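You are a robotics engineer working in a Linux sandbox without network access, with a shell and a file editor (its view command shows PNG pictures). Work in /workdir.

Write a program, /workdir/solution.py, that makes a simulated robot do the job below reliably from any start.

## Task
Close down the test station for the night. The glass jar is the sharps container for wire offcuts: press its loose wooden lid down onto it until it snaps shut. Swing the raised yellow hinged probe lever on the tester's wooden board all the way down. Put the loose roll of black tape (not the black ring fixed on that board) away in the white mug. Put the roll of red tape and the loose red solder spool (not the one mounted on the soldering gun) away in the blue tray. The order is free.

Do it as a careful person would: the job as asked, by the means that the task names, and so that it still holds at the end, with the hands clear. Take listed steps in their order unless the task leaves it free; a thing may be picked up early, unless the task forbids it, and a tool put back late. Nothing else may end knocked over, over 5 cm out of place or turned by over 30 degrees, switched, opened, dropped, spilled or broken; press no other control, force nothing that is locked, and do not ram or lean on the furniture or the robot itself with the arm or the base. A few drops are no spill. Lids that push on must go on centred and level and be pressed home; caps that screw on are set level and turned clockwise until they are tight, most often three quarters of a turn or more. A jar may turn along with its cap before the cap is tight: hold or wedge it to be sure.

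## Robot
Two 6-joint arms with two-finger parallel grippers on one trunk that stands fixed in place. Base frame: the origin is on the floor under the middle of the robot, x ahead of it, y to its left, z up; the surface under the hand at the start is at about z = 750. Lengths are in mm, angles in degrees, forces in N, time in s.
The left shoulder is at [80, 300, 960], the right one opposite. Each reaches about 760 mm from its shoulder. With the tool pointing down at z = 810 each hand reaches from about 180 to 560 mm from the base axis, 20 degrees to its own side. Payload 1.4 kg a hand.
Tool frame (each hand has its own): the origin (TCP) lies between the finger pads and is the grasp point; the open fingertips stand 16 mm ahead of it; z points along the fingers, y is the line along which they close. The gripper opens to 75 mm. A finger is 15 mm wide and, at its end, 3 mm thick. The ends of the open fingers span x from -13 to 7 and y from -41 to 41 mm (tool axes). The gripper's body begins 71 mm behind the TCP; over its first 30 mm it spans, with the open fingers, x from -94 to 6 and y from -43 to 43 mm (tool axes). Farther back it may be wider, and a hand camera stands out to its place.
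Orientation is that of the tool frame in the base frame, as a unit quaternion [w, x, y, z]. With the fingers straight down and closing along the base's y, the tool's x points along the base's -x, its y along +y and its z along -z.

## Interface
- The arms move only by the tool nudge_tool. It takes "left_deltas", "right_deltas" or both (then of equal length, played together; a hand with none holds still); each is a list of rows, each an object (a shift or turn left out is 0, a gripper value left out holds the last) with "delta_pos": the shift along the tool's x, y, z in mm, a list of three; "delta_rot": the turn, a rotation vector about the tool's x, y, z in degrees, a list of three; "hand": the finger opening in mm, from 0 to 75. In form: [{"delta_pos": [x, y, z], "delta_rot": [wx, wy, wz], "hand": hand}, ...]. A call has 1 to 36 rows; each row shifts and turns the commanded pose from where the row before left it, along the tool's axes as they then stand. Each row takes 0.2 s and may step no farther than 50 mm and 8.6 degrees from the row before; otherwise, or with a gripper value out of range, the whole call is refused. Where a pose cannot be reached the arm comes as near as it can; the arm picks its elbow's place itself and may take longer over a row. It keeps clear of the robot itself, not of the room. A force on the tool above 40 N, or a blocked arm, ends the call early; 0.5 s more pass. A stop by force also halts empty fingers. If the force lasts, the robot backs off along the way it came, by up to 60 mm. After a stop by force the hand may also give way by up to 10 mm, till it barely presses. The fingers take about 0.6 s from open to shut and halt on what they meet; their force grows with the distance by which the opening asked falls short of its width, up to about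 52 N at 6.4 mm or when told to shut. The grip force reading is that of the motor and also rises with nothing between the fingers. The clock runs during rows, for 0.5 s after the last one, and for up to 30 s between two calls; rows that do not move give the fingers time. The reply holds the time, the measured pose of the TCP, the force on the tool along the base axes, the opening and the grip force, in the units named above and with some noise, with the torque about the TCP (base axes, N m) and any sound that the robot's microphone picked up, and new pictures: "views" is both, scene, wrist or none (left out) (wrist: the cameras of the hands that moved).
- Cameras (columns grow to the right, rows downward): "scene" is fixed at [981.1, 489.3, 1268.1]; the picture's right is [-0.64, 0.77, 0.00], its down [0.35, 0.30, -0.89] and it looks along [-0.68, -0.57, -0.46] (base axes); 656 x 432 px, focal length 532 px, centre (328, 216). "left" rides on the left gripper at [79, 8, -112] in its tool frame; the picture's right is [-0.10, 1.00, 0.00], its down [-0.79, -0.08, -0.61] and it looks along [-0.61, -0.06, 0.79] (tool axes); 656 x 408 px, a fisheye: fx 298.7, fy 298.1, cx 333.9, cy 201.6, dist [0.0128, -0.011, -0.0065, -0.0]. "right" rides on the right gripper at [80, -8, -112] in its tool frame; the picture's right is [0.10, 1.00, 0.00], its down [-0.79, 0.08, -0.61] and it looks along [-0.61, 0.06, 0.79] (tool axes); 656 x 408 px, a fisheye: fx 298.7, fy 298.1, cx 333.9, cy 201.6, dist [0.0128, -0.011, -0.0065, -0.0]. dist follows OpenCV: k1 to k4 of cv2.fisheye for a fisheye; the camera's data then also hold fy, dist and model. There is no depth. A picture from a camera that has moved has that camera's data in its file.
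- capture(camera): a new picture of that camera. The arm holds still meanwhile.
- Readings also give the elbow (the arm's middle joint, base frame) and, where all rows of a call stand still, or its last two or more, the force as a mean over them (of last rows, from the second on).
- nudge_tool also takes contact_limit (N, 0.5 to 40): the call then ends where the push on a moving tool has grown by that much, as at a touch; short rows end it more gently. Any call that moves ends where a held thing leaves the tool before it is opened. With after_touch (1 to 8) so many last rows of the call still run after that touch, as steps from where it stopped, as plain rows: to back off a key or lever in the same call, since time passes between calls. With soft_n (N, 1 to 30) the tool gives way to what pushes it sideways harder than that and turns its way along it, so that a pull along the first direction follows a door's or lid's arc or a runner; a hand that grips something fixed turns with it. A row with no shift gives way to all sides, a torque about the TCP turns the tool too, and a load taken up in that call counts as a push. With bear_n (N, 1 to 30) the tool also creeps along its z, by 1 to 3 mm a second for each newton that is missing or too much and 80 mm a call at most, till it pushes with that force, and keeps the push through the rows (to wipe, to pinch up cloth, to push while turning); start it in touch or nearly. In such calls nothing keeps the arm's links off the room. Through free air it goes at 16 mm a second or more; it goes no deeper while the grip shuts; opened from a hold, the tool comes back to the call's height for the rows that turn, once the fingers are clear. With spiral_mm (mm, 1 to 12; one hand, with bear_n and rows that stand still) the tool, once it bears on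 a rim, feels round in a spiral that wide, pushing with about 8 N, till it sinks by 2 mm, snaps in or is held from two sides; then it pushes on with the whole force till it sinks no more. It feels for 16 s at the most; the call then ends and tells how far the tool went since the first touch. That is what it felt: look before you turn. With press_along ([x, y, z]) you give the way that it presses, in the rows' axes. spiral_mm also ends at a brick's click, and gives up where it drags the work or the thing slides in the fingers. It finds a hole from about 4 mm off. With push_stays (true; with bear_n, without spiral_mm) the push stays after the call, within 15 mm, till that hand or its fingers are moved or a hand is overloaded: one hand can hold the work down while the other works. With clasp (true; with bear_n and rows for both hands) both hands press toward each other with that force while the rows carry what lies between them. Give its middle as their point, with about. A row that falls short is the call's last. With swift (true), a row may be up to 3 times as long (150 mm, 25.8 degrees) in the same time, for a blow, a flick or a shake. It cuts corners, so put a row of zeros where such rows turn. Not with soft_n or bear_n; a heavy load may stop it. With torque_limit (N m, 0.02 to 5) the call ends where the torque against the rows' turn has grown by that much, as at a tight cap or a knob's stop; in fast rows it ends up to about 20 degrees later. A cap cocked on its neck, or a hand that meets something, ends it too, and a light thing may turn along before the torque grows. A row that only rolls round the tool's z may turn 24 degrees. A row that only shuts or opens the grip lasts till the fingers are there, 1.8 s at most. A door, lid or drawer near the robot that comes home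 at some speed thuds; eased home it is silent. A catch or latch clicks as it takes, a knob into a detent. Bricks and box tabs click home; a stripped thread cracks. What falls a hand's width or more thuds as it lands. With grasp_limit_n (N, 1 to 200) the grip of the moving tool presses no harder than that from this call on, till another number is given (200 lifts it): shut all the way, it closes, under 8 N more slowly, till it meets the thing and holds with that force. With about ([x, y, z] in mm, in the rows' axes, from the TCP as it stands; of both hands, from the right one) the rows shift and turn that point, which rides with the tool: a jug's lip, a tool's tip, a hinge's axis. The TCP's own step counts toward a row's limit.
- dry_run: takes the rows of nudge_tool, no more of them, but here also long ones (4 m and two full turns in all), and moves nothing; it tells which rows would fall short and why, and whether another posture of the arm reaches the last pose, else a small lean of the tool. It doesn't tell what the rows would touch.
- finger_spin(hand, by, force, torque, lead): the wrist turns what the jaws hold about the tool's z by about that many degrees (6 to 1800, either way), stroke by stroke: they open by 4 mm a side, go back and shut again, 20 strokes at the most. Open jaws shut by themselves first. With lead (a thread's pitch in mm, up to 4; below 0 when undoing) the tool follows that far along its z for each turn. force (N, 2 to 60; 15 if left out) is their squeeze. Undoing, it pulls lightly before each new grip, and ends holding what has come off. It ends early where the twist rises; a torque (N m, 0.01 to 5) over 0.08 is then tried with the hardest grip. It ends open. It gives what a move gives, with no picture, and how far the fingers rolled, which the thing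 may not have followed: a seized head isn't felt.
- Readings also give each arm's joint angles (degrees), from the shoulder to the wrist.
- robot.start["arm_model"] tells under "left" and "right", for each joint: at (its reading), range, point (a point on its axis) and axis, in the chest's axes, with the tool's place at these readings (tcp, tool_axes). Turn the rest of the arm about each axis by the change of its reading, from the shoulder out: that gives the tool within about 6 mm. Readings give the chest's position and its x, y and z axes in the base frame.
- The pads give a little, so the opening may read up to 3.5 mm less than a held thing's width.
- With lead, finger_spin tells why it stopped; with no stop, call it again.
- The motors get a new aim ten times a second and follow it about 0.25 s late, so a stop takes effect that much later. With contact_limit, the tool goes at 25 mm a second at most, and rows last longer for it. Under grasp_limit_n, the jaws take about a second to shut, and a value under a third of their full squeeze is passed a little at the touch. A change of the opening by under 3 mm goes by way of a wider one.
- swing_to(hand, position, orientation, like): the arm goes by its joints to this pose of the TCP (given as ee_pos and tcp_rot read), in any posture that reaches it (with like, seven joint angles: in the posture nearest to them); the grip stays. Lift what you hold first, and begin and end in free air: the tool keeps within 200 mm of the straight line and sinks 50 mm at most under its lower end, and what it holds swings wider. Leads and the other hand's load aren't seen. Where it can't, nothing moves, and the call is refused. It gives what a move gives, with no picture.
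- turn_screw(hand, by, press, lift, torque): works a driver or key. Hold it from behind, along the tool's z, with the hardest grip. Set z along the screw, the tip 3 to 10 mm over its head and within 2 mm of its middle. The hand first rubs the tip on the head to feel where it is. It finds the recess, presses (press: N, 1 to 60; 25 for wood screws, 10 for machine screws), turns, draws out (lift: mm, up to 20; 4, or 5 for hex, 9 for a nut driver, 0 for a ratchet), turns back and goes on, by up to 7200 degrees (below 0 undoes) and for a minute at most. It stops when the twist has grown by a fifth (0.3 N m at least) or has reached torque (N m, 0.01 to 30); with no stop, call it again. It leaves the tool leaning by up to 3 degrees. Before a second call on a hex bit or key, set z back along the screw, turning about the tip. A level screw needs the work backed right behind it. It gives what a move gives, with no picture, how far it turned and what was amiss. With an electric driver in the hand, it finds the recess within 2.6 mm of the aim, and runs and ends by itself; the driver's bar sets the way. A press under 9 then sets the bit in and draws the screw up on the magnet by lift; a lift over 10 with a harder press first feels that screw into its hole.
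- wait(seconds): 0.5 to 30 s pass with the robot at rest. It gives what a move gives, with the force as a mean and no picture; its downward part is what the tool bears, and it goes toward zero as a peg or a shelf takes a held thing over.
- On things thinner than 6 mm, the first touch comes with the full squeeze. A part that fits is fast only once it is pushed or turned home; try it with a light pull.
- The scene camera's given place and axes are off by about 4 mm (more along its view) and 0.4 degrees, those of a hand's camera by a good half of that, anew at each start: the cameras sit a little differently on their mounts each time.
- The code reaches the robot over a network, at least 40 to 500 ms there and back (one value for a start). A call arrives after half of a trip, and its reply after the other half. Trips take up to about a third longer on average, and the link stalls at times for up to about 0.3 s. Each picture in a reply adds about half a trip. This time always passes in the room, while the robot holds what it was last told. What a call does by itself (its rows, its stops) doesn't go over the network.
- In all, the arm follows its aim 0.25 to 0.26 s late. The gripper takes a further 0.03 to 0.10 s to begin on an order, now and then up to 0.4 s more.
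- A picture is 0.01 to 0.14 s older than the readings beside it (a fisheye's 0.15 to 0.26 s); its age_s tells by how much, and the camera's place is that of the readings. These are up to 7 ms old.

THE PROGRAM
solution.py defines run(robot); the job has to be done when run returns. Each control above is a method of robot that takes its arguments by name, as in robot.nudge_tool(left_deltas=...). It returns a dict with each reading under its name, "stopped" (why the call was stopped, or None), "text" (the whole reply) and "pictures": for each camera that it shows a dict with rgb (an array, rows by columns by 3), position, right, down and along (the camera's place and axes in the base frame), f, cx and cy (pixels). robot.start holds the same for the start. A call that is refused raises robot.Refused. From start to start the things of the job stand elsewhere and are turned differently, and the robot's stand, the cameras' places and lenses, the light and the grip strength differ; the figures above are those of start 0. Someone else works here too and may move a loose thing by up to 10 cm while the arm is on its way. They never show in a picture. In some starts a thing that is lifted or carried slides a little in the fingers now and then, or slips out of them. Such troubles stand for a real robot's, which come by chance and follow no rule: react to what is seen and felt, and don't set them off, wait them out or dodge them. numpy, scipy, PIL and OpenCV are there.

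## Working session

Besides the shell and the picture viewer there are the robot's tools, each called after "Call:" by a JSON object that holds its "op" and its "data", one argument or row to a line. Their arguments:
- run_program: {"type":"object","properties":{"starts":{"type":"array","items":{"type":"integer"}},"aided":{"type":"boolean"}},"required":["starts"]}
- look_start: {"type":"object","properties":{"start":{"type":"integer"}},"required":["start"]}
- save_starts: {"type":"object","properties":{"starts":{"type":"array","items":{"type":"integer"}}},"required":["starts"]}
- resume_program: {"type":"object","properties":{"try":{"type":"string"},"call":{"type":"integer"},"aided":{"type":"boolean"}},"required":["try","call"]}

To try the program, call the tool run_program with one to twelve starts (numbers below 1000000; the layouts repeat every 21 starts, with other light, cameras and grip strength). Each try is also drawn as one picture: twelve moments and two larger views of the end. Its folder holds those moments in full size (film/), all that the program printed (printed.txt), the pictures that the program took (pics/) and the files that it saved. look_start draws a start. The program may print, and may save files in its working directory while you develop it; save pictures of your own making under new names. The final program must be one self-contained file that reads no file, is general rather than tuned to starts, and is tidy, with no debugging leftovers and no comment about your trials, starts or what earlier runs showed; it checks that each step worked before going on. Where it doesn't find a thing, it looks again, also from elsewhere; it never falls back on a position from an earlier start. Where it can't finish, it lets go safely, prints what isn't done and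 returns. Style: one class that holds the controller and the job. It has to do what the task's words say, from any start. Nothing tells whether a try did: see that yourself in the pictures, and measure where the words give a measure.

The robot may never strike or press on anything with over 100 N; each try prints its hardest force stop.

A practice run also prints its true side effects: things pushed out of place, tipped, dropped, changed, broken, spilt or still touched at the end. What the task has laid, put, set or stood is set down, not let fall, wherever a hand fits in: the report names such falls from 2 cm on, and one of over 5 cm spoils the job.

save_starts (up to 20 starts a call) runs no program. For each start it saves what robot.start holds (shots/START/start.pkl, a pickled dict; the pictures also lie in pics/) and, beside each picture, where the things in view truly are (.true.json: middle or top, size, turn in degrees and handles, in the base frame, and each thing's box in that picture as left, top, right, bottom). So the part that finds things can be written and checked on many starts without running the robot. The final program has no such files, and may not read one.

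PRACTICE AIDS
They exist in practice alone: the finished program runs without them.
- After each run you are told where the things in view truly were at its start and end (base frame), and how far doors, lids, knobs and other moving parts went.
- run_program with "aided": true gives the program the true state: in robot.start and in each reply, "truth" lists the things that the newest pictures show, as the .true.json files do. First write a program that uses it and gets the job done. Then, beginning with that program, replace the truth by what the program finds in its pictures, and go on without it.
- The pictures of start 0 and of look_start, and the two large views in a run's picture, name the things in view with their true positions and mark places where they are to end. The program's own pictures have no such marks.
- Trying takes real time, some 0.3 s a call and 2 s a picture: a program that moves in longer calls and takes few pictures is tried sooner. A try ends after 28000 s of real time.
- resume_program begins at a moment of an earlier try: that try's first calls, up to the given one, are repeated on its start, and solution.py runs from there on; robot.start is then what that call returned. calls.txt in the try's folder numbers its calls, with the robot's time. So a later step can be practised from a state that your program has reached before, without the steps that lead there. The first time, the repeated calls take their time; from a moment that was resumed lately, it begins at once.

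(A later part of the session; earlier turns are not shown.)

View /workdir/runs/021_start59/film.png

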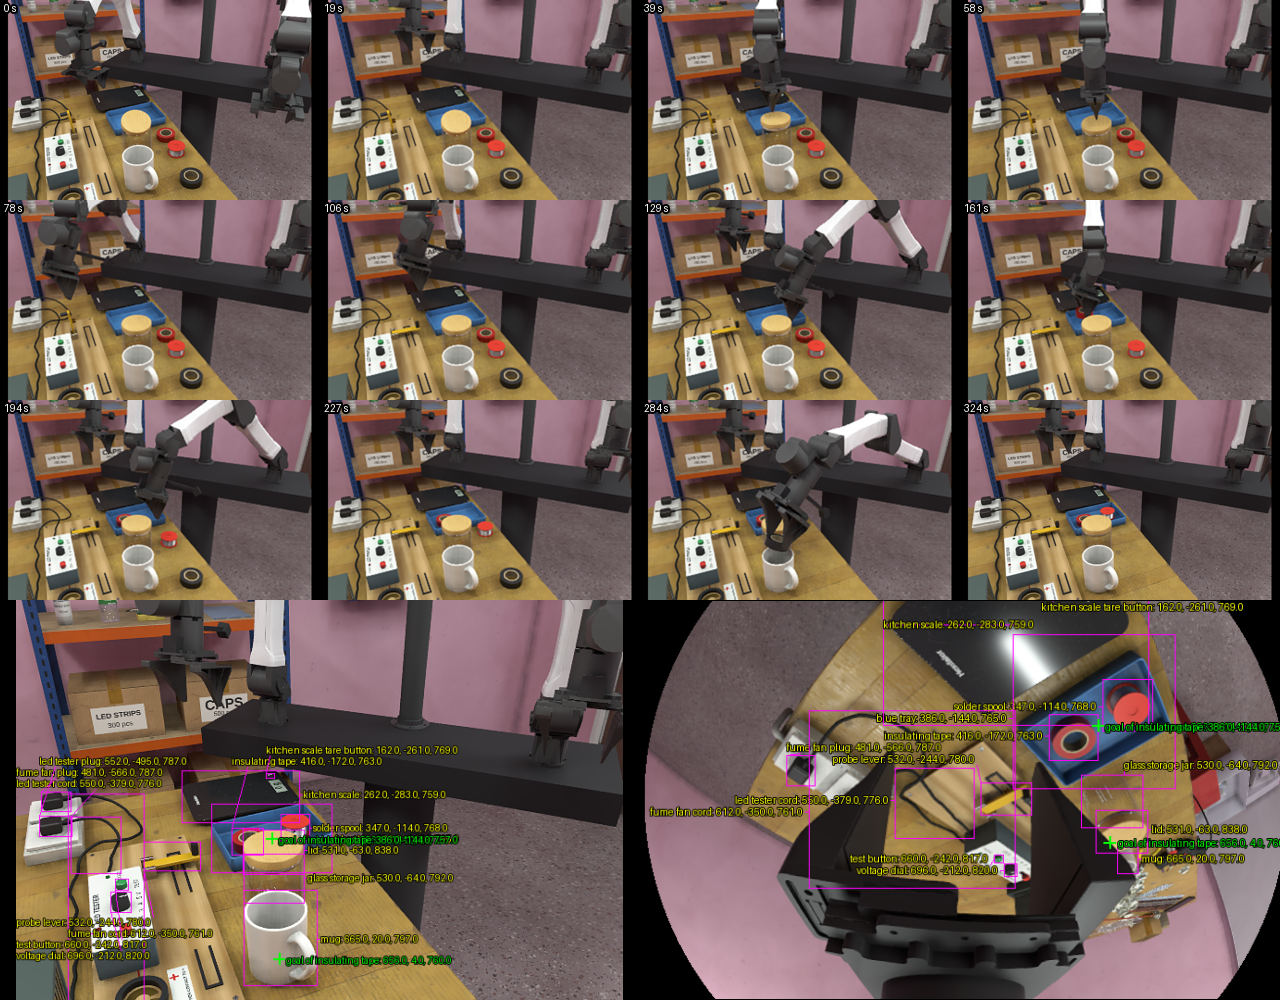

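```bash
cd /workdir/dev; sed -n 41,66p ../runs/021_start56/log.txt | cut -c1-200 | sed 's/red t.*lid:/lid:/; s/stops so far.*//'; echo; awk '/===== lid/{f=1} /===== lever/{f=0} f' ../runs/021_start58/log.txt | sed 's/red t.*lid:/lid:/; s/tray:.*TRUE/TRUE/' | cut -c1-170
```

```text
[70] close_lid/centre_lid/settle r 6 aim [462.3 -57.6 878.7] err [ 0.9 -0.5 -0.6] w 0.0 
[72] wrapped/close_lid/centre_lid r 5 aim [460.5 -59.4 870.1] err [-1.4  0.1 -0.7] w 0.0 
[73] close_lid/centre_lid/bear r 1 aim [460.5 -59.4 869.4] err [-4.5 -2.4 -5.2] w 0.0 
[74] close_lid/centre_lid/bear r 3 aim [460.5 -59.4 864.1] err [-5.  -2.  -0.7] w 0.0 
[76] wrapped/close_lid/centre_lid r 5 aim [449.8 -67.  893.4] err [0.2 1.7 1.1] w 0.0 
[76] PLACE lid [491.7 -28.5 841.4] -> [496.  -24.2 839. ] (8, 8, 4)
[78] wrapped/close_lid/press_lid/grip r 1 aim [449.8 -67.  893.4] err [0.1 1.6 1.3] w 0.0 
[80] close_lid/press_lid/travel/cross r 6 aim [477.7 -35.8 945.2] err [-0.9  1.3  5. ] w 0.0 
[80] LOOK 9 right lid:0.56(-1,2,0) s1@28 lever:0.66(-4,5,-0) TRUE lid [495. -28. 838.] 0 jar [495. -28. 792.]
[84] close_lid/press_lid/settle r 5 aim [494.6 -25.4 879.4] err [-1.5  1.6 -0.8] w 0.0 
[85] close_lid/press_lid/settle r 1 aim [494.6 -25.4 879.4] err [1.1 0.9 1.3] w 0.0 
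[87] wrapped/close_lid/press_lid r 3 aim [494.6 -25.4 867.4] err [0.2 0.8 2.6] w 0.0 
[88] close_lid/press_lid/bear r 2 aim [494.6 -25.4 870.1] err [-1.   0.2 -2.3] w 0.0 
[90] close_lid/press_lid/bear r 2 aim [494.6 -25.4 867.8] err [-1.6  0.4 -1.2] w 0.0 
[91] close_lid/press_lid/bear r 1 aim [494.6 -25.4 866.6] err [-1.4 -0.4 -1.3] w 0.0 
[92] close_lid/press_lid/bear r 2 aim [494.6 -25.4 865.3] err [-0.9  0.4  2.8] w 0.0 
[94] wrapped/close_lid/press_lid r 6 aim [476.  -37.2 944.3] err [-0.6  0.1 -0.3] w 0.0 
[94] LOOK 10 right lid:0.57(-1,2,0) s1@17 lever:0.66(-4,5,-0) TRUE lid [495. -28. 838.] 0 jar [495. -28. 792.]
[94] ===== lever
[98] wrapped/lower_lever/grip r 1 aim [476.  -37.2 944.3] err [-1.1  0.5  3.4] w 41.5 
[102] wrapped/lower_lever/travel/cross r 17 aim [ 457.9 -168.4  936.2] err [-0.8  1.7 -1.7] w 41.5 
[102] LOOK 11 right mug:0.52(-2,4,0) lid:0.71(-1,2,0) s1@-13 tray:0.50(-2,3,-0) lever:0.62(-4,5,-0)
[106] wrapped/lower_lever r 4 aim [ 533.1 -243.8  928.9] err [-0.7 -2.  -2.6] w 41.5 
[108] lower_lever/close_in/settle r 3 aim [ 539.6 -250.3  892. ] err [-0.7 -1.3  1.1] w 41.5 
[108] LOOK 12 right lever:0.59(-5,4,-0)
[112] wrapped/lower_lever/settle r 5 aim [ 544.8 -256.9  861. ] err [-0.1 -0.7 -0.1] w 41.5 

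[11] ===== lid
[14] close_lid/look_from_afar/rest/cross l 8 aim [300. 330. 980.] err [-1.5  1.7  2.6] w 75.0
[14] LOOK 3 scene lid:0.81(1,-1,-2) s20@48 lever:0.72(-1,-1,-0) TRUE lid [492. -32. 844.] 19 jar [495. -28. 792.]
[16] wrapped/close_lid/centre_lid/grip r 1 aim [ 300. -330.  980.] err [-5.5 -5.1  4.8] w 0.0
[19] close_lid/centre_lid/travel/cross r 13 aim [449.9 -86.  966.1] err [-0.6 -1.2  0.2] w 0.0
[19] LOOK 4 right lid:0.67(-2,-2,-2) s18@47 TRUE lid [492. -32. 844.] 19 jar [495. -28. 792.]
[22] centre_lid/close_in/settle r 4 aim [458.2 -72.  914.2] err [ 0.4  0.8 -1.5] w 0.0
[22] LOOK 5 right lid:0.63(-3,-2,-2) s17@45 TRUE lid [492. -32. 844.] 19 jar [495. -28. 792.]
[24] close_lid/centre_lid/settle r 5 aim [464.9 -63.2 886.5] err [ 0.5 -0.6  0.8] w 0.0
[27] wrapped/close_lid/centre_lid r 8 aim [460.7 -68.1 872.2] err [1.3 0.2 5.5] w 0.0
[28] close_lid/centre_lid/bear r 3 aim [460.7 -68.1 877.7] err [-2.6 -0.8 -1.9] w 0.0
[29] close_lid/centre_lid/bear r 1 aim [460.7 -68.1 875.8] err [-1.3 -0.7 -0.7] w 0.0
[30] close_lid/centre_lid/bear r 3 aim [463.3 -65.1 875.1] err [-2.8 -1.1  0. ] w 0.0
[31] close_lid/centre_lid/bear r 2 aim [465.2 -62.8 875.1] err [-4.6 -3.  -0. ] w 0.0
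[32] close_lid/centre_lid/bear r 2 aim [467.2 -60.5 875. ] err [-6.1 -5.2  0.1] w 0.0
[33] close_lid/centre_lid/bear r 2 aim [469.1 -58.2 875.1] err [-7.9 -7.3  0. ] w 0.0
[34] close_lid/centre_lid/bear r 2 aim [471.  -55.9 875. ] err [-9.7 -9.  -0.2] w 0.0
[35] close_lid/centre_lid/bear r 2 aim [473.  -53.6 874.6] err [-11.4 -10.9   0.1] w 0.0
[36] close_lid/centre_lid/bear r 2 aim [474.9 -51.3 874.6] err [-13.2 -13.1   0.2] w 0.0
[37] close_lid/centre_lid/bear r 2 aim [476.9 -49.1 874.6] err [-14.7 -14.9   0.2] w 0.0
[38] close_lid/centre_lid/bear r 2 aim [478.8 -46.8 874.5] err [-10.  -11.4   0.7] w 0.0
[38] close_lid/centre_lid/bear r 2 aim [480.7 -44.5 875.1] err [-7.5 -9.4 -0.9] w 0.0
[40] close_lid/centre_lid/bear r 2 aim [482.7 -42.2 874.1] err [-6.7 -9.  -0.4] w 0.0
[41] wrapped/close_lid/centre_lid r 5 aim [470.8 -57.3 903.7] err [-0.5  0.9  0.3] w 0.0
[41] PLACE lid [489.2 -34.4 842.4] -> [493.1 -29.9 839. ] (8, 8, 4)
[42] wrapped/close_lid/press_lid/grip r 1 aim [470.8 -57.3 903.7] err [-0.5  0.9  0.3] w 0.0
[44] close_lid/press_lid/travel/cross r 6 aim [474.7 -41.3 945.2] err [0.3 1.1 4.3] w 0.0
[44] LOOK 6 right lid:0.51(-2,-2,-2) s6@42 lever:0.68(-5,-1,-0) TRUE lid [494. -30. 842.] 7 jar [495. -28. 792.]
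[46] close_lid/press_lid/settle r 5 aim [492.6 -31.8 881.3] err [-1.6  0.6  1.3] w 0.0
[48] wrapped/close_lid/press_lid r 3 aim [492.6 -31.8 869.3] err [-1.3  0.7  2.8] w 0.0
[49] close_lid/press_lid/bear r 2 aim [492.6 -31.8 872.1] err [-1.7  0.4 -0.8] w 0.0
[49] close_lid/press_lid/bear r 1 aim [492.6 -31.8 871.3] err [-1.6  0.6 -2.1] w 0.0
[50] close_lid/press_lid/bear r 2 aim [492.6 -31.8 869.2] err [-2.3  0.2 -1.8] w 0.0
[51] close_lid/press_lid/bear r 1 aim [492.6 -31.8 867.4] err [-3.5 -0.3 -3.4] w 0.0
[52] close_lid/press_lid/bear r 2 aim [492.6 -31.8 864. ] err [-5.5 -0.7 -6. ] w 0.0
[54] close_lid/press_lid/bear r 6 aim [492.6 -31.8 857.9] err [ 2.   3.  12.7] w 0.0
[56] wrapped/close_lid/press_lid r 7 aim [473.9 -43.5 946.2] err [ 0.   0.5 -0.7] w 0.0
[56] LOOK 7 right lid:0.49(-1,-3,-1) s7@41 lever:0.64(-5,-0,-0) TRUE lid [493. -30. 842.] 8 jar [495. -28. 792.]
[56] TROUBLE lid RuntimeError('the lid has not snapped shut')
[56] ===== recovery
[56] ===== lid
[61] close_lid/look_from_afar/rest/cross r 15 aim [ 300. -330.  980.] err [ 1.5 -1.2  2.1] w 0.0
[61] LOOK 8 scene lid:0.79(-1,-2,-1) s8@44 lever:0.72(-4,-1,-0) TRUE lid [493. -30. 842.] 8 jar [495. -28. 792.]
[62] wrapped/close_lid/centre_lid/grip r 1 aim [ 300. -330.  980.] err [ 1.5 -0.9  2.2] w 0.0
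[66] close_lid/centre_lid/travel/cross r 13 aim [438.8 -81.1 957.8] err [-0.9 -1.3 -1.5] w 0.0
[66] LOOK 9 right lid:0.67(-1,-2,-1) s7@42 TRUE lid [493. -30. 842.] 8 jar [495. -28. 792.]
[68] centre_lid/close_in/settle r 4 aim [452.5 -67.8 906.4] err [ 0.9  0.7 -1.8] w 0.0
[68] LOOK 10 right lid:0.60(-2,-2,-1) s7@40 TRUE lid [493. -30. 842.] 8 jar [495. -28. 792.]
[71] close_lid/centre_lid/settle r 5 aim [460.7 -59.8 878.7] err [-0.6 -2.  -1.2] w 0.0
[72] close_lid/centre_lid/settle r 1 aim [460.7 -59.8 878.7] err [ 0.3 -0.6  0. ] w 0.0
[74] wrapped/close_lid/centre_lid r 5 aim [458.8 -61.5 870. ] err [3.9 2.5 7.9] w 0.0
[75] close_lid/centre_lid/bear r 4 aim [458.8 -61.5 877.9] err [-3.8 -3.7 -2.2] w 0.0
[76] close_lid/centre_lid/bear r 2 aim [458.8 -61.5 875.7] err [-4.5 -3.3 -1.3] w 0.0
[77] close_lid/centre_lid/bear r 3 aim [461.7 -58.9 874.3] err [-8.7 -6.4 -1.2] w 0.0
[78] close_lid/centre_lid/bear r 2 aim [464.  -56.8 873. ] err [-10.6  -8.   -0. ] w 0.0
[79] close_lid/centre_lid/bear r 2 aim [466.2 -54.8 872.8] err [-7.8 -6.3  2. ] w 0.0
[80] close_lid/centre_lid/bear r 2 aim [468.4 -52.8 874.7] err [-9.7 -8.   0.3] w 0.0
[81] close_lid/centre_lid/bear r 2 aim [470.6 -50.8 874.8] err [-8.6 -7.1 -0.4] w 0.0
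[82] close_lid/centre_lid/bear r 2 aim [472.8 -48.8 874.3] err [-9.9 -7.7 -8.7] w 0.0
[83] wrapped/close_lid/centre_lid r 4 aim [457.  -61.8 895.7] err [-0.3  0.8  3.3] w 0.0 heard: snap
[83] PLACE lid [491.3 -32.  841.2] -> [495.7 -27.9 839. ] (8, 8, 4)
[84] wrapped/close_lid/press_lid/grip r 1 aim [457.  -61.8 895.7] err [-0.4  0.9  3.3] w 0.0
[86] close_lid/press_lid/travel/cross r 6 aim [477.3 -39.4 945.2] err [ 1.6  0.1 -1.1] w 0.0
[86] LOOK 11 right lid:0.50(-3,-2,-0) s0@50 lever:0.67(-5,-0,-0) TRUE lid [496. -28. 838.] 0 jar [495. -28. 792.]
[89] close_lid/press_lid/settle r 5 aim [493.3 -29.4 879.1] err [-1.   0.1  2.4] w 0.0
[90] wrapped/close_lid/press_lid r 3 aim [493.3 -29.4 867.1] err [1.9 1.6 4.7] w 0.0
[92] close_lid/press_lid/bear r 3 aim [493.3 -29.4 871.8] err [-0.5  0.1 -4. ] w 0.0
[93] close_lid/press_lid/bear r 3 aim [493.3 -29.4 867.8] err [-1.2  1.1 -1.9] w 0.0
[94] close_lid/press_lid/bear r 1 aim [493.3 -29.4 865.8] err [-0.5 -0.2 -1.7] w 0.0
[94] close_lid/press_lid/bear r 2 aim [493.3 -29.4 864.2] err [-0.2  0.4  4.8] w 0.0
[96] wrapped/close_lid/press_lid r 6 aim [474.6 -41.1 944. ] err [ 0.6  0.8 -0.4] w 0.0
[96] LOOK 12 right lid:0.50(-3,-2,0) s0@-8 lever:0.66(-5,-0,-0) TRUE lid [496. -28. 838.] 0 jar [495. -28. 792.]
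```

```bash
cd /workdir/dev; awk '/===== red/{f=1} /===== black/{f=0} f' ../runs/021_start59/log.txt | sed 's/mug:[^ ]* //; s/lever:[^ ]*//; s/black:[^ ]* //; s/lid:[^ ]* s[^ ]* //; s/wrapped\///' | cut -c1-170
```

```text
[102] ===== red tape
[102] PLAN handle 66 62.0 left tilt 30 head -39 clear 16 1.4s
[106] put_in_tray/pick/grip l 1 aim [300. 330. 980.] err [-1.1  1.1  1.2] w 75.1
[109] pick/travel/rest/cross r 11 aim [ 300. -330.  980.] err [2.7 1.1 2.2] w 35.8
[113] put_in_tray/pick/travel/cross l 14 aim [384.1  39.6 882.9] err [-0.5  0.3 -1.9] w 75.1
[113] LOOK 11 left red t:0.62(1,2,0) spool:0.67(0,1,0) tray:0.62(1,2,-0) 
[117] pick/close_in/settle l 7 aim [418.2  11.7 805. ] err [-2.4  3.  -3.4] w 75.1
[118] pick/close_in/settle l 1 aim [418.2  11.7 805. ] err [0.8 0.2 0.7] w 75.1
[118] LOOK 12 left red t:0.57(0,2,1) spool:0.64(-0,2,-0) tray:0.56(0,2,-0)
[122] put_in_tray/pick l 6 aim [433.2  -0.5 770.4] err [-1.8  1.7 -2.3] w 75.1
[123] put_in_tray/pick/grip l 1 aim [433.2  -0.5 770.4] err [-0.2  0.6 -1.4] w 59.2
[125] put_in_tray/pick l 3 aim [433.2  -0.5 790.4] err [0.9 0.2 0.9] w 59.2
[127] put_in_tray/carry l 13 aim [428.2 -52.9 813.6] err [0. 0. 0.] w 0.0 stopped in row 7 (left hand): the held thing left the tool; the commanded pose is now the measur
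[127] TROUBLE red tape RuntimeError('stopped in row 7 (left hand): the held thing left the tool; the commanded pose is now the measured one')
[127] ===== recovery
[129] recover/grip l 1 aim [428.2 -52.9 813.6] err [ 0.1  0.3 -0.1] w 0.0
[131] recover l 6 aim [409.8 -35.8 881.9] err [ 3.  -1.2  7.1] w 0.0
[131] ===== red tape
[135] locate/look_from_afar/rest/cross l 17 aim [300. 330. 980.] err [-0.9  0.8 -0.3] w 0.0
[135] LOOK 13 scene red t:0.56(-1,2,1) spool:0.69(-0,2,-0) 
[135] PLAN handle 66 62.0 right tilt 30 head -22 clear 17 1.4s
[139] put_in_tray/pick/grip r 1 aim [ 300. -330.  980.] err [1.4 2.2 1.5] w 74.9
[143] put_in_tray/pick/travel/cross r 16 aim [373.8  20.3 882.9] err [2.9 0.2 0.4] w 74.9
[143] LOOK 14 right red t:0.60(2,1,1) spool:0.67(0,2,-0) tray:0.70(1,2,0) 
[147] pick/close_in/settle r 7 aim [418.4   2.4 805.1] err [ 4.3 -1.4  0.4] w 74.9
[148] pick/close_in/settle r 1 aim [418.4   2.4 805.1] err [ 0.8 -0.7 -0.9] w 74.9
[148] LOOK 15 right red t:0.59(2,2,1) spool:0.67(1,2,-0) tray:0.64(2,3,0) 
[152] put_in_tray/pick r 6 aim [437.3  -4.9 770.5] err [-0.1 -1.8 -0.2] w 74.9
[153] put_in_tray/pick/grip r 1 aim [437.3  -4.9 770.5] err [ 1.4 -0.3  0.1] w 60.7
[155] put_in_tray/pick r 3 aim [437.3  -4.9 790.5] err [ 0.4 -0.7  0.2] w 60.7
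[159] put_in_tray/carry r 13 aim [ 416.2 -169.5  815.9] err [1.9 2.5 2.8] w 60.7
[159] LOOK 16 right tray:0.61(2,3,0) HELD [ 1.6  0.7 12.1] lean 1
[161] put_in_tray/settle r 1 aim [ 415.6 -169.2  808.6] err [0.4 1.2 1.3] w 60.7
[164] put_in_tray/set_down r 7 aim [ 415.6 -169.2  772.6] err [-0.4  0.4  1. ] w 60.7
[165] put_in_tray/set_down/grip r 1 aim [ 415.6 -169.2  772.6] err [0.8 0.9 1.1] w 72.5
[168] put_in_tray r 10 aim [ 373.7 -133.6  909.8] err [-1.8  1.2  0.2] w 72.5
[168] LOOK 17 right red t:0.67(4,-0,-0) spool:0.67(1,2,0) tray:0.74(2,3,0) 
[168] ===== spool
[168] PLAN handle 66 62.0 left tilt 18 head -74 clear 18 1.0s
[172] put_in_tray/pick/grip l 1 aim [300. 330. 980.] err [0.3 1.4 1. ] w 75.1
[175] pick/travel/rest/cross r 11 aim [ 300. -330.  980.] err [-0.3  3.4 -2. ] w 72.5
[179] put_in_tray/pick/travel/cross l 17 aim [488.1  97.4 894. ] err [2.4 2.6 4.5] w 75.1
[179] LOOK 18 left spool:0.65(1,3,-0) tray:0.64(2,3,0)
[183] pick/close_in/settle l 7 aim [495.4  71.2 808.4] err [2.1 0.6 3.4] w 75.1
[184] pick/close_in/settle l 1 aim [495.4  71.2 808.4] err [ 0.2  0.9 -0.3] w 75.1
[184] LOOK 19 left spool:0.59(-1,4,-0) tray:0.55(1,4,0)
[188] put_in_tray/pick l 6 aim [497.8  60.2 770.3] err [-1.   0.8 -1.1] w 75.1
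[190] put_in_tray/pick/grip l 1 aim [497.8  60.2 770.3] err [-0.9  0.8 -0.8] w 52.0
[191] put_in_tray/pick l 3 aim [497.8  60.2 790.3] err [-0.9  1.6 -1. ] w 52.0
[194] put_in_tray/carry l 15 aim [425.8 -32.6 823.8] err [0. 0. 0.] w 0.0 stopped in row 10 (left hand): the held thing left the tool; the commanded pose is now the measu
[194] TROUBLE spool RuntimeError('stopped in row 10 (left hand): the held thing left the tool; the commanded pose is now the measured one')
[194] ===== recovery
[196] recover/grip l 1 aim [425.8 -32.6 823.8] err [0.3 0.3 0.1] w 0.0
[198] recover l 6 aim [418.2 -17.9 896. ] err [ 0.6 -1.7 -0. ] w 0.0
[198] ===== spool
[202] locate/look_from_afar/rest/cross l 17 aim [300. 330. 980.] err [ 4.1 -1.8  3.1] w 0.0
[202] LOOK 20 scene red t:0.40(2,1,-0) spool:0.72(2,3,-0) 
[202] PLAN handle 66 62.0 left tilt 30 head -50 clear 23 1.1s
[206] put_in_tray/pick/grip l 1 aim [300. 330. 980.] err [ 4.3 -1.3  2.8] w 74.7
[210] put_in_tray/pick/travel/cross l 14 aim [418.3  72.2 882.9] err [ 2.7 -0.  -0.3] w 74.7
[210] LOOK 21 left red t:0.64(2,2,0) spool:0.65(-0,3,-0) tray:0.60(1,4,0) 
[213] pick/close_in/settle l 7 aim [445.5  37.7 805. ] err [-1.8  0.5 -2.4] w 74.7
[214] pick/close_in/settle l 1 aim [445.5  37.7 805. ] err [ 3.1 -1.   1.3] w 74.7
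[216] pick/close_in/settle l 1 aim [445.5  37.7 805. ] err [ 2.9 -2.3  3.1] w 74.7
[217] pick/close_in/settle l 1 aim [445.5  37.7 805. ] err [ 0.9 -0.6  0.7] w 74.7
[217] PLACE spool [461.   19.4 764. ] -> [410.8 -11.1 764. ] (100, 100, 1.0)
[217] LOOK 22 left red t:0.63(2,2,0) spool:0.58(0,5,-0) tray:0.52(0,4,0)
[217] TROUBLE spool RuntimeError('the spool has been moved')
[217] ===== recovery
[219] recover/grip l 1 aim [445.5  37.7 805. ] err [ 0.9 -0.3  0.1] w 74.7
[221] recover l 6 aim [429.4  56.8 873.3] err [ 1.1 -1.4  2.5] w 74.7
[221] ===== spool
[221] PLAN handle 66 62.0 right tilt 12 head 54 clear 18 1.1s
[224] put_in_tray/pick/grip r 1 aim [ 300. -330.  980.] err [-0.3  4.8 -1.5] w 72.5
[227] pick/travel/rest/cross l 14 aim [300. 330. 980.] err [-0.7 -2.6 -1.9] w 74.7
[231] put_in_tray/pick/travel/cross r 14 aim [394.5 -35.2 897.3] err [ 2.1 -1.6 -2.3] w 72.5
[231] LOOK 23 right spool:0.66(-0,5,-0) tray:0.66(0,4,0)
[236] pick/close_in/settle r 7 aim [404.6 -20.4 809.2] err [ 2.7 -2.4 -1.3] w 72.5
[237] pick/close_in/settle r 1 aim [404.6 -20.4 809.2] err [ 0.3  0.6 -1.1] w 72.5
[237] LOOK 24 right spool:0.58(-0,5,0) tray:0.64(0,4,0)
[241] put_in_tray/pick r 6 aim [409.5 -13.3 770.2] err [-0.7 -2.5 -1. ] w 72.5
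[243] put_in_tray/pick/grip r 1 aim [409.5 -13.3 770.2] err [-0.2 -1.2 -0.8] w 52.9
[244] put_in_tray/pick r 3 aim [409.5 -13.3 790.2] err [-1.1 -2.3 -2.3] w 52.9
[249] put_in_tray/carry r 19 aim [ 350.5 -110.7  815.6] err [-1.8  2.3 -1.1] w 52.9
[249] LOOK 25 right tray:0.62(0,4,0) HELD [-3.  -0.   5.5] lean 1
[252] put_in_tray/settle r 1 aim [ 348.8 -109.7  806.5] err [-1.3  1.2 -1.3] w 52.9
[254] put_in_tray/set_down r 7 aim [ 348.8 -109.7  770.5] err [-3.7 -1.2  1.6] w 52.9
[256] put_in_tray/set_down/grip r 1 aim [ 348.8 -109.7  770.5] err [-3.9 -0.8  1.9] w 65.0
[259] put_in_tray r 10 aim [328.5 -99.2 920.1] err [-2.7  1.6  0. ] w 65.0
[259] LOOK 26 right red t:0.66(3,2,0) spool:0.74(3,2,-1) tray:0.70(-0,3,0) 
```

```bash
cd /workdir/dev; for s in 53 54 55 57 60 61; do echo -n "$s: "; awk '/===== lever/{f=1} /===== red/{f=0} f' ../runs/021_start$s/log.txt | tail -9 | head -7 | sed 's/.*aim \[\(.*\)\] err \[\(.*\)\] w/\1 \2/' | awk '{printf "z%.1f(%+.1f) w%s %s| ", $3+$6,$6,$7,$9}'; echo; grep -h "LOOK.*lever" ../runs/021_start$s/log.txt | sed -n '8,9p' | sed 's/.*lever/   lever/' | tr '\n' ' '; echo; done
```

```text
53: z858.3(-2.6) w11.5 | z808.5(+4.4) w11.9 | z802.2(-1.9) w11.5 | z801.9(-2.2) w11.5 thud| z800.8(-3.3) w11.5 | z801.8(-2.3) w11.5 | z801.6(-2.5) w35.6 | 
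   lever:0.39(-1,5,-0) HELD [-1.2 -0.1 10.2] lean 1    lever:0.47(-1,7,-0) 
54: z852.6(-7.9) w11.7 | z817.1(+13.4) w12.0 | z807.9(+4.2) w12.0 | z802.9(-0.8) w12.0 | z797.6(-6.1) w12.0 | z799.1(-4.6) w11.7 | z799.8(-3.9) w35.7 | 
   lever:0.65(-1,-0,-0) TRUE lid [531.   7. 838.] 0 jar [530.   7. 792.]    lever:0.59(-3,0,-1) 
55: z856.8(-4.3) w11.7 | z810.6(+6.3) w11.8 | z803.6(-0.7) w11.8 | z801.5(-2.8) w11.8 | z801.9(-2.4) w11.8 | z802.2(-2.1) w11.8 | z802.4(-1.9) w35.8 thud| 
   lever:0.52(-10,3,-0)    lever:0.43(-9,2,-0) 
57: z853.9(-7.0) w11.8 | z816.0(+12.0) w11.8 | z805.4(+1.4) w12.0 | z804.7(+0.7) w12.0 | z801.3(-2.7) w11.8 | z803.0(-1.0) w11.8 | z802.2(-1.8) w35.7 thud| 
   lever:0.39(-4,4,-0)    lever:0.53(-4,5,-0) 
60: z858.9(-2.0) w11.7 | z810.0(+5.9) w11.7 | z803.0(-1.1) w12.0 | z802.7(-1.4) w11.7 | z801.0(-3.1) w11.7 | z801.8(-2.3) w11.7 | z801.8(-2.3) w35.7 | 
   lever:0.39(-6,0,-0)    lever:0.46(-5,-1,-0) 
61: z857.8(-3.1) w11.8 | z809.1(+5.0) w11.8 | z803.2(-0.9) w11.8 | z803.5(-0.6) w11.8 | z801.6(-2.5) w11.8 | z803.4(-0.7) w11.8 | z803.2(-0.9) w35.8 thud| 
   lever:0.53(-14,-2,-0)    lever:0.40(-12,-4,-0) HELD [-1.9  0.1  9.5] lean 1 
```

```bash
cd /workdir; grep -h "PLACE" runs/01[79]_*/log.txt runs/021_*/log.txt | grep -v "(8, 8, 4)" | cut -c1-110; grep -l "PLACE.*(100" runs/01[5679]_*/log.txt runs/021_*/log.txt | tr '\n' ' '; cat dev/t_clut.py | head -30
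```

```text
[143] PLACE spool [511.4 111.7 763.5] -> [586.4 127.6 764. ] (100, 100, 1.0)
[144] PLACE tray [ 353.2 -117.1  765.2] -> [328.4 -83.9 765. ] (100, 100, 1.0)
[114] PLACE tray [ 382.  -176.5  765.1] -> [ 387.2 -193.2  765. ] (100, 100, 1.0)
[114] PLACE spool [297.6  91.7 763.9] -> [229.1 -11.3 764. ] (100, 100, 1.0)
[114] PLACE spool [229.1 -11.3 764. ] -> [229.1 -11.3 764. ] (100, 100, 40.0)
[15] PLACE tray [318.5 -56.5 764.7] -> [280.5 -36.6 765. ] (100, 100, 1.0)
[21] PLACE tray [280.8 -30.8 765. ] -> [313.1 -56.1 765. ] (100, 100, 1.0)
[38] PLACE lid [502.4 -23.  839. ] -> [478.5 -41.3 841. ] (100, 100, 3.5)
[38] PLACE red tape [408.1  33.5 759.6] -> [392.6  21.2 759.5] (100, 100, 1.0)
[38] PLACE spool [475.8  85.9 764.2] -> [461.1  72.1 764. ] (100, 100, 1.0)
[54] PLACE red tape [389.4  18.  759.3] -> [411.7  34.7 759.5] (100, 100, 1.0)
[54] PLACE spool [455.2  65.9 763.5] -> [481.4  87.1 764. ] (100, 100, 1.0)
[54] PLACE lid [472.9 -42.4 835.9] -> [501.3 -25.8 841. ] (100, 100, 3.5)
[64] PLACE red tape [409.1  34.9 759.6] -> [394.8  27.6 759.5] (100, 100, 1.0)
[64] PLACE lid [498.7 -25.  839.7] -> [488.9 -29.1 841. ] (100, 100, 3.5)
[64] PLACE spool [478.   87.9 764.1] -> [463.3  78.1 764. ] (100, 100, 1.0)
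[64] PLACE black tape [543.8 168.1 759.4] -> [527.7 155.4 759.5] (100, 100, 1.0)
[75] PLACE red tape [392.4  25.7 759.4] -> [407.   37.1 759.5] (100, 100, 1.0)
[75] PLACE lid [484.2 -31.2 835.2] -> [496.4 -23.8 841. ] (100, 100, 3.5)
[75] PLACE spool [459.8  74.6 763.8] -> [476.7  89.8 764. ] (100, 100, 1.0)
[75] PLACE black tape [521.8 148.  759.2] -> [545.7 174.  759.5] (100, 100, 1.0)
[105] PLACE red tape [431.3   7.4 759.7] -> [437.8 -24.1 759.5] (100, 100, 1.0)
[217] PLACE spool [461.   19.4 764. ] -> [410.8 -11.1 764. ] (100, 100, 1.0)
runs/017_start27/log.txt runs/019_start44/log.txt runs/019_start45/log.txt runs/019_start47/log.txt runs/019_start52/log.txt runs/021_start57/log.txt runs/021_start59/log.txt from t_plan import *
MINE=('insulating tape','lid','glass storage jar','mug','blue tray','solder spool','probe lever')
def others(s):
    O={}
    for k in range(s,78,21):
      for f in glob.glob(f'../shots/{k}/**/*.true.json',recursive=True):
        L=json.load(open(f)); L=L if isinstance(L,list) else L['things']
        for x in L:
            if x['name'] not in MINE and 'size' in x: O[x['name'],round(x['centre'][0],-1),round(x['centre'][1],-1)]=x
    return list(O.values())
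def boxd(P,x):
    R=rot([0,0,x.get('yaw',0)]); d=np.abs((P-np.array(x['centre']))@R)-np.array(x['size'])/2
    return (np.linalg.norm(np.maximum(d,0),axis=1)+np.minimum(d.max(1),0)).min()
if __name__=='__main__':
  print([(x['name'],x['centre'],x['size'],x.get('yaw')) for x in others(0)])
  for s in range(21):
    S=layout(s); O=others(s); out=[]
    for name,into in (('red tape','tray'),('spool','tray'),('black tape','mug')):
        h,t,ax=S.plan_pick(name,into); c=S.things[name].position; p=S.grasp_position(name,c,ax)
        d,n=min((boxd(p+hand_points(75)@ax.T,x),x['name']) for x in O)
        out.append(f"{name[:3]} {c[:2]} {n[:12]} {d:.0f}")
    print(s,' | '.join(out),flush=True)
```

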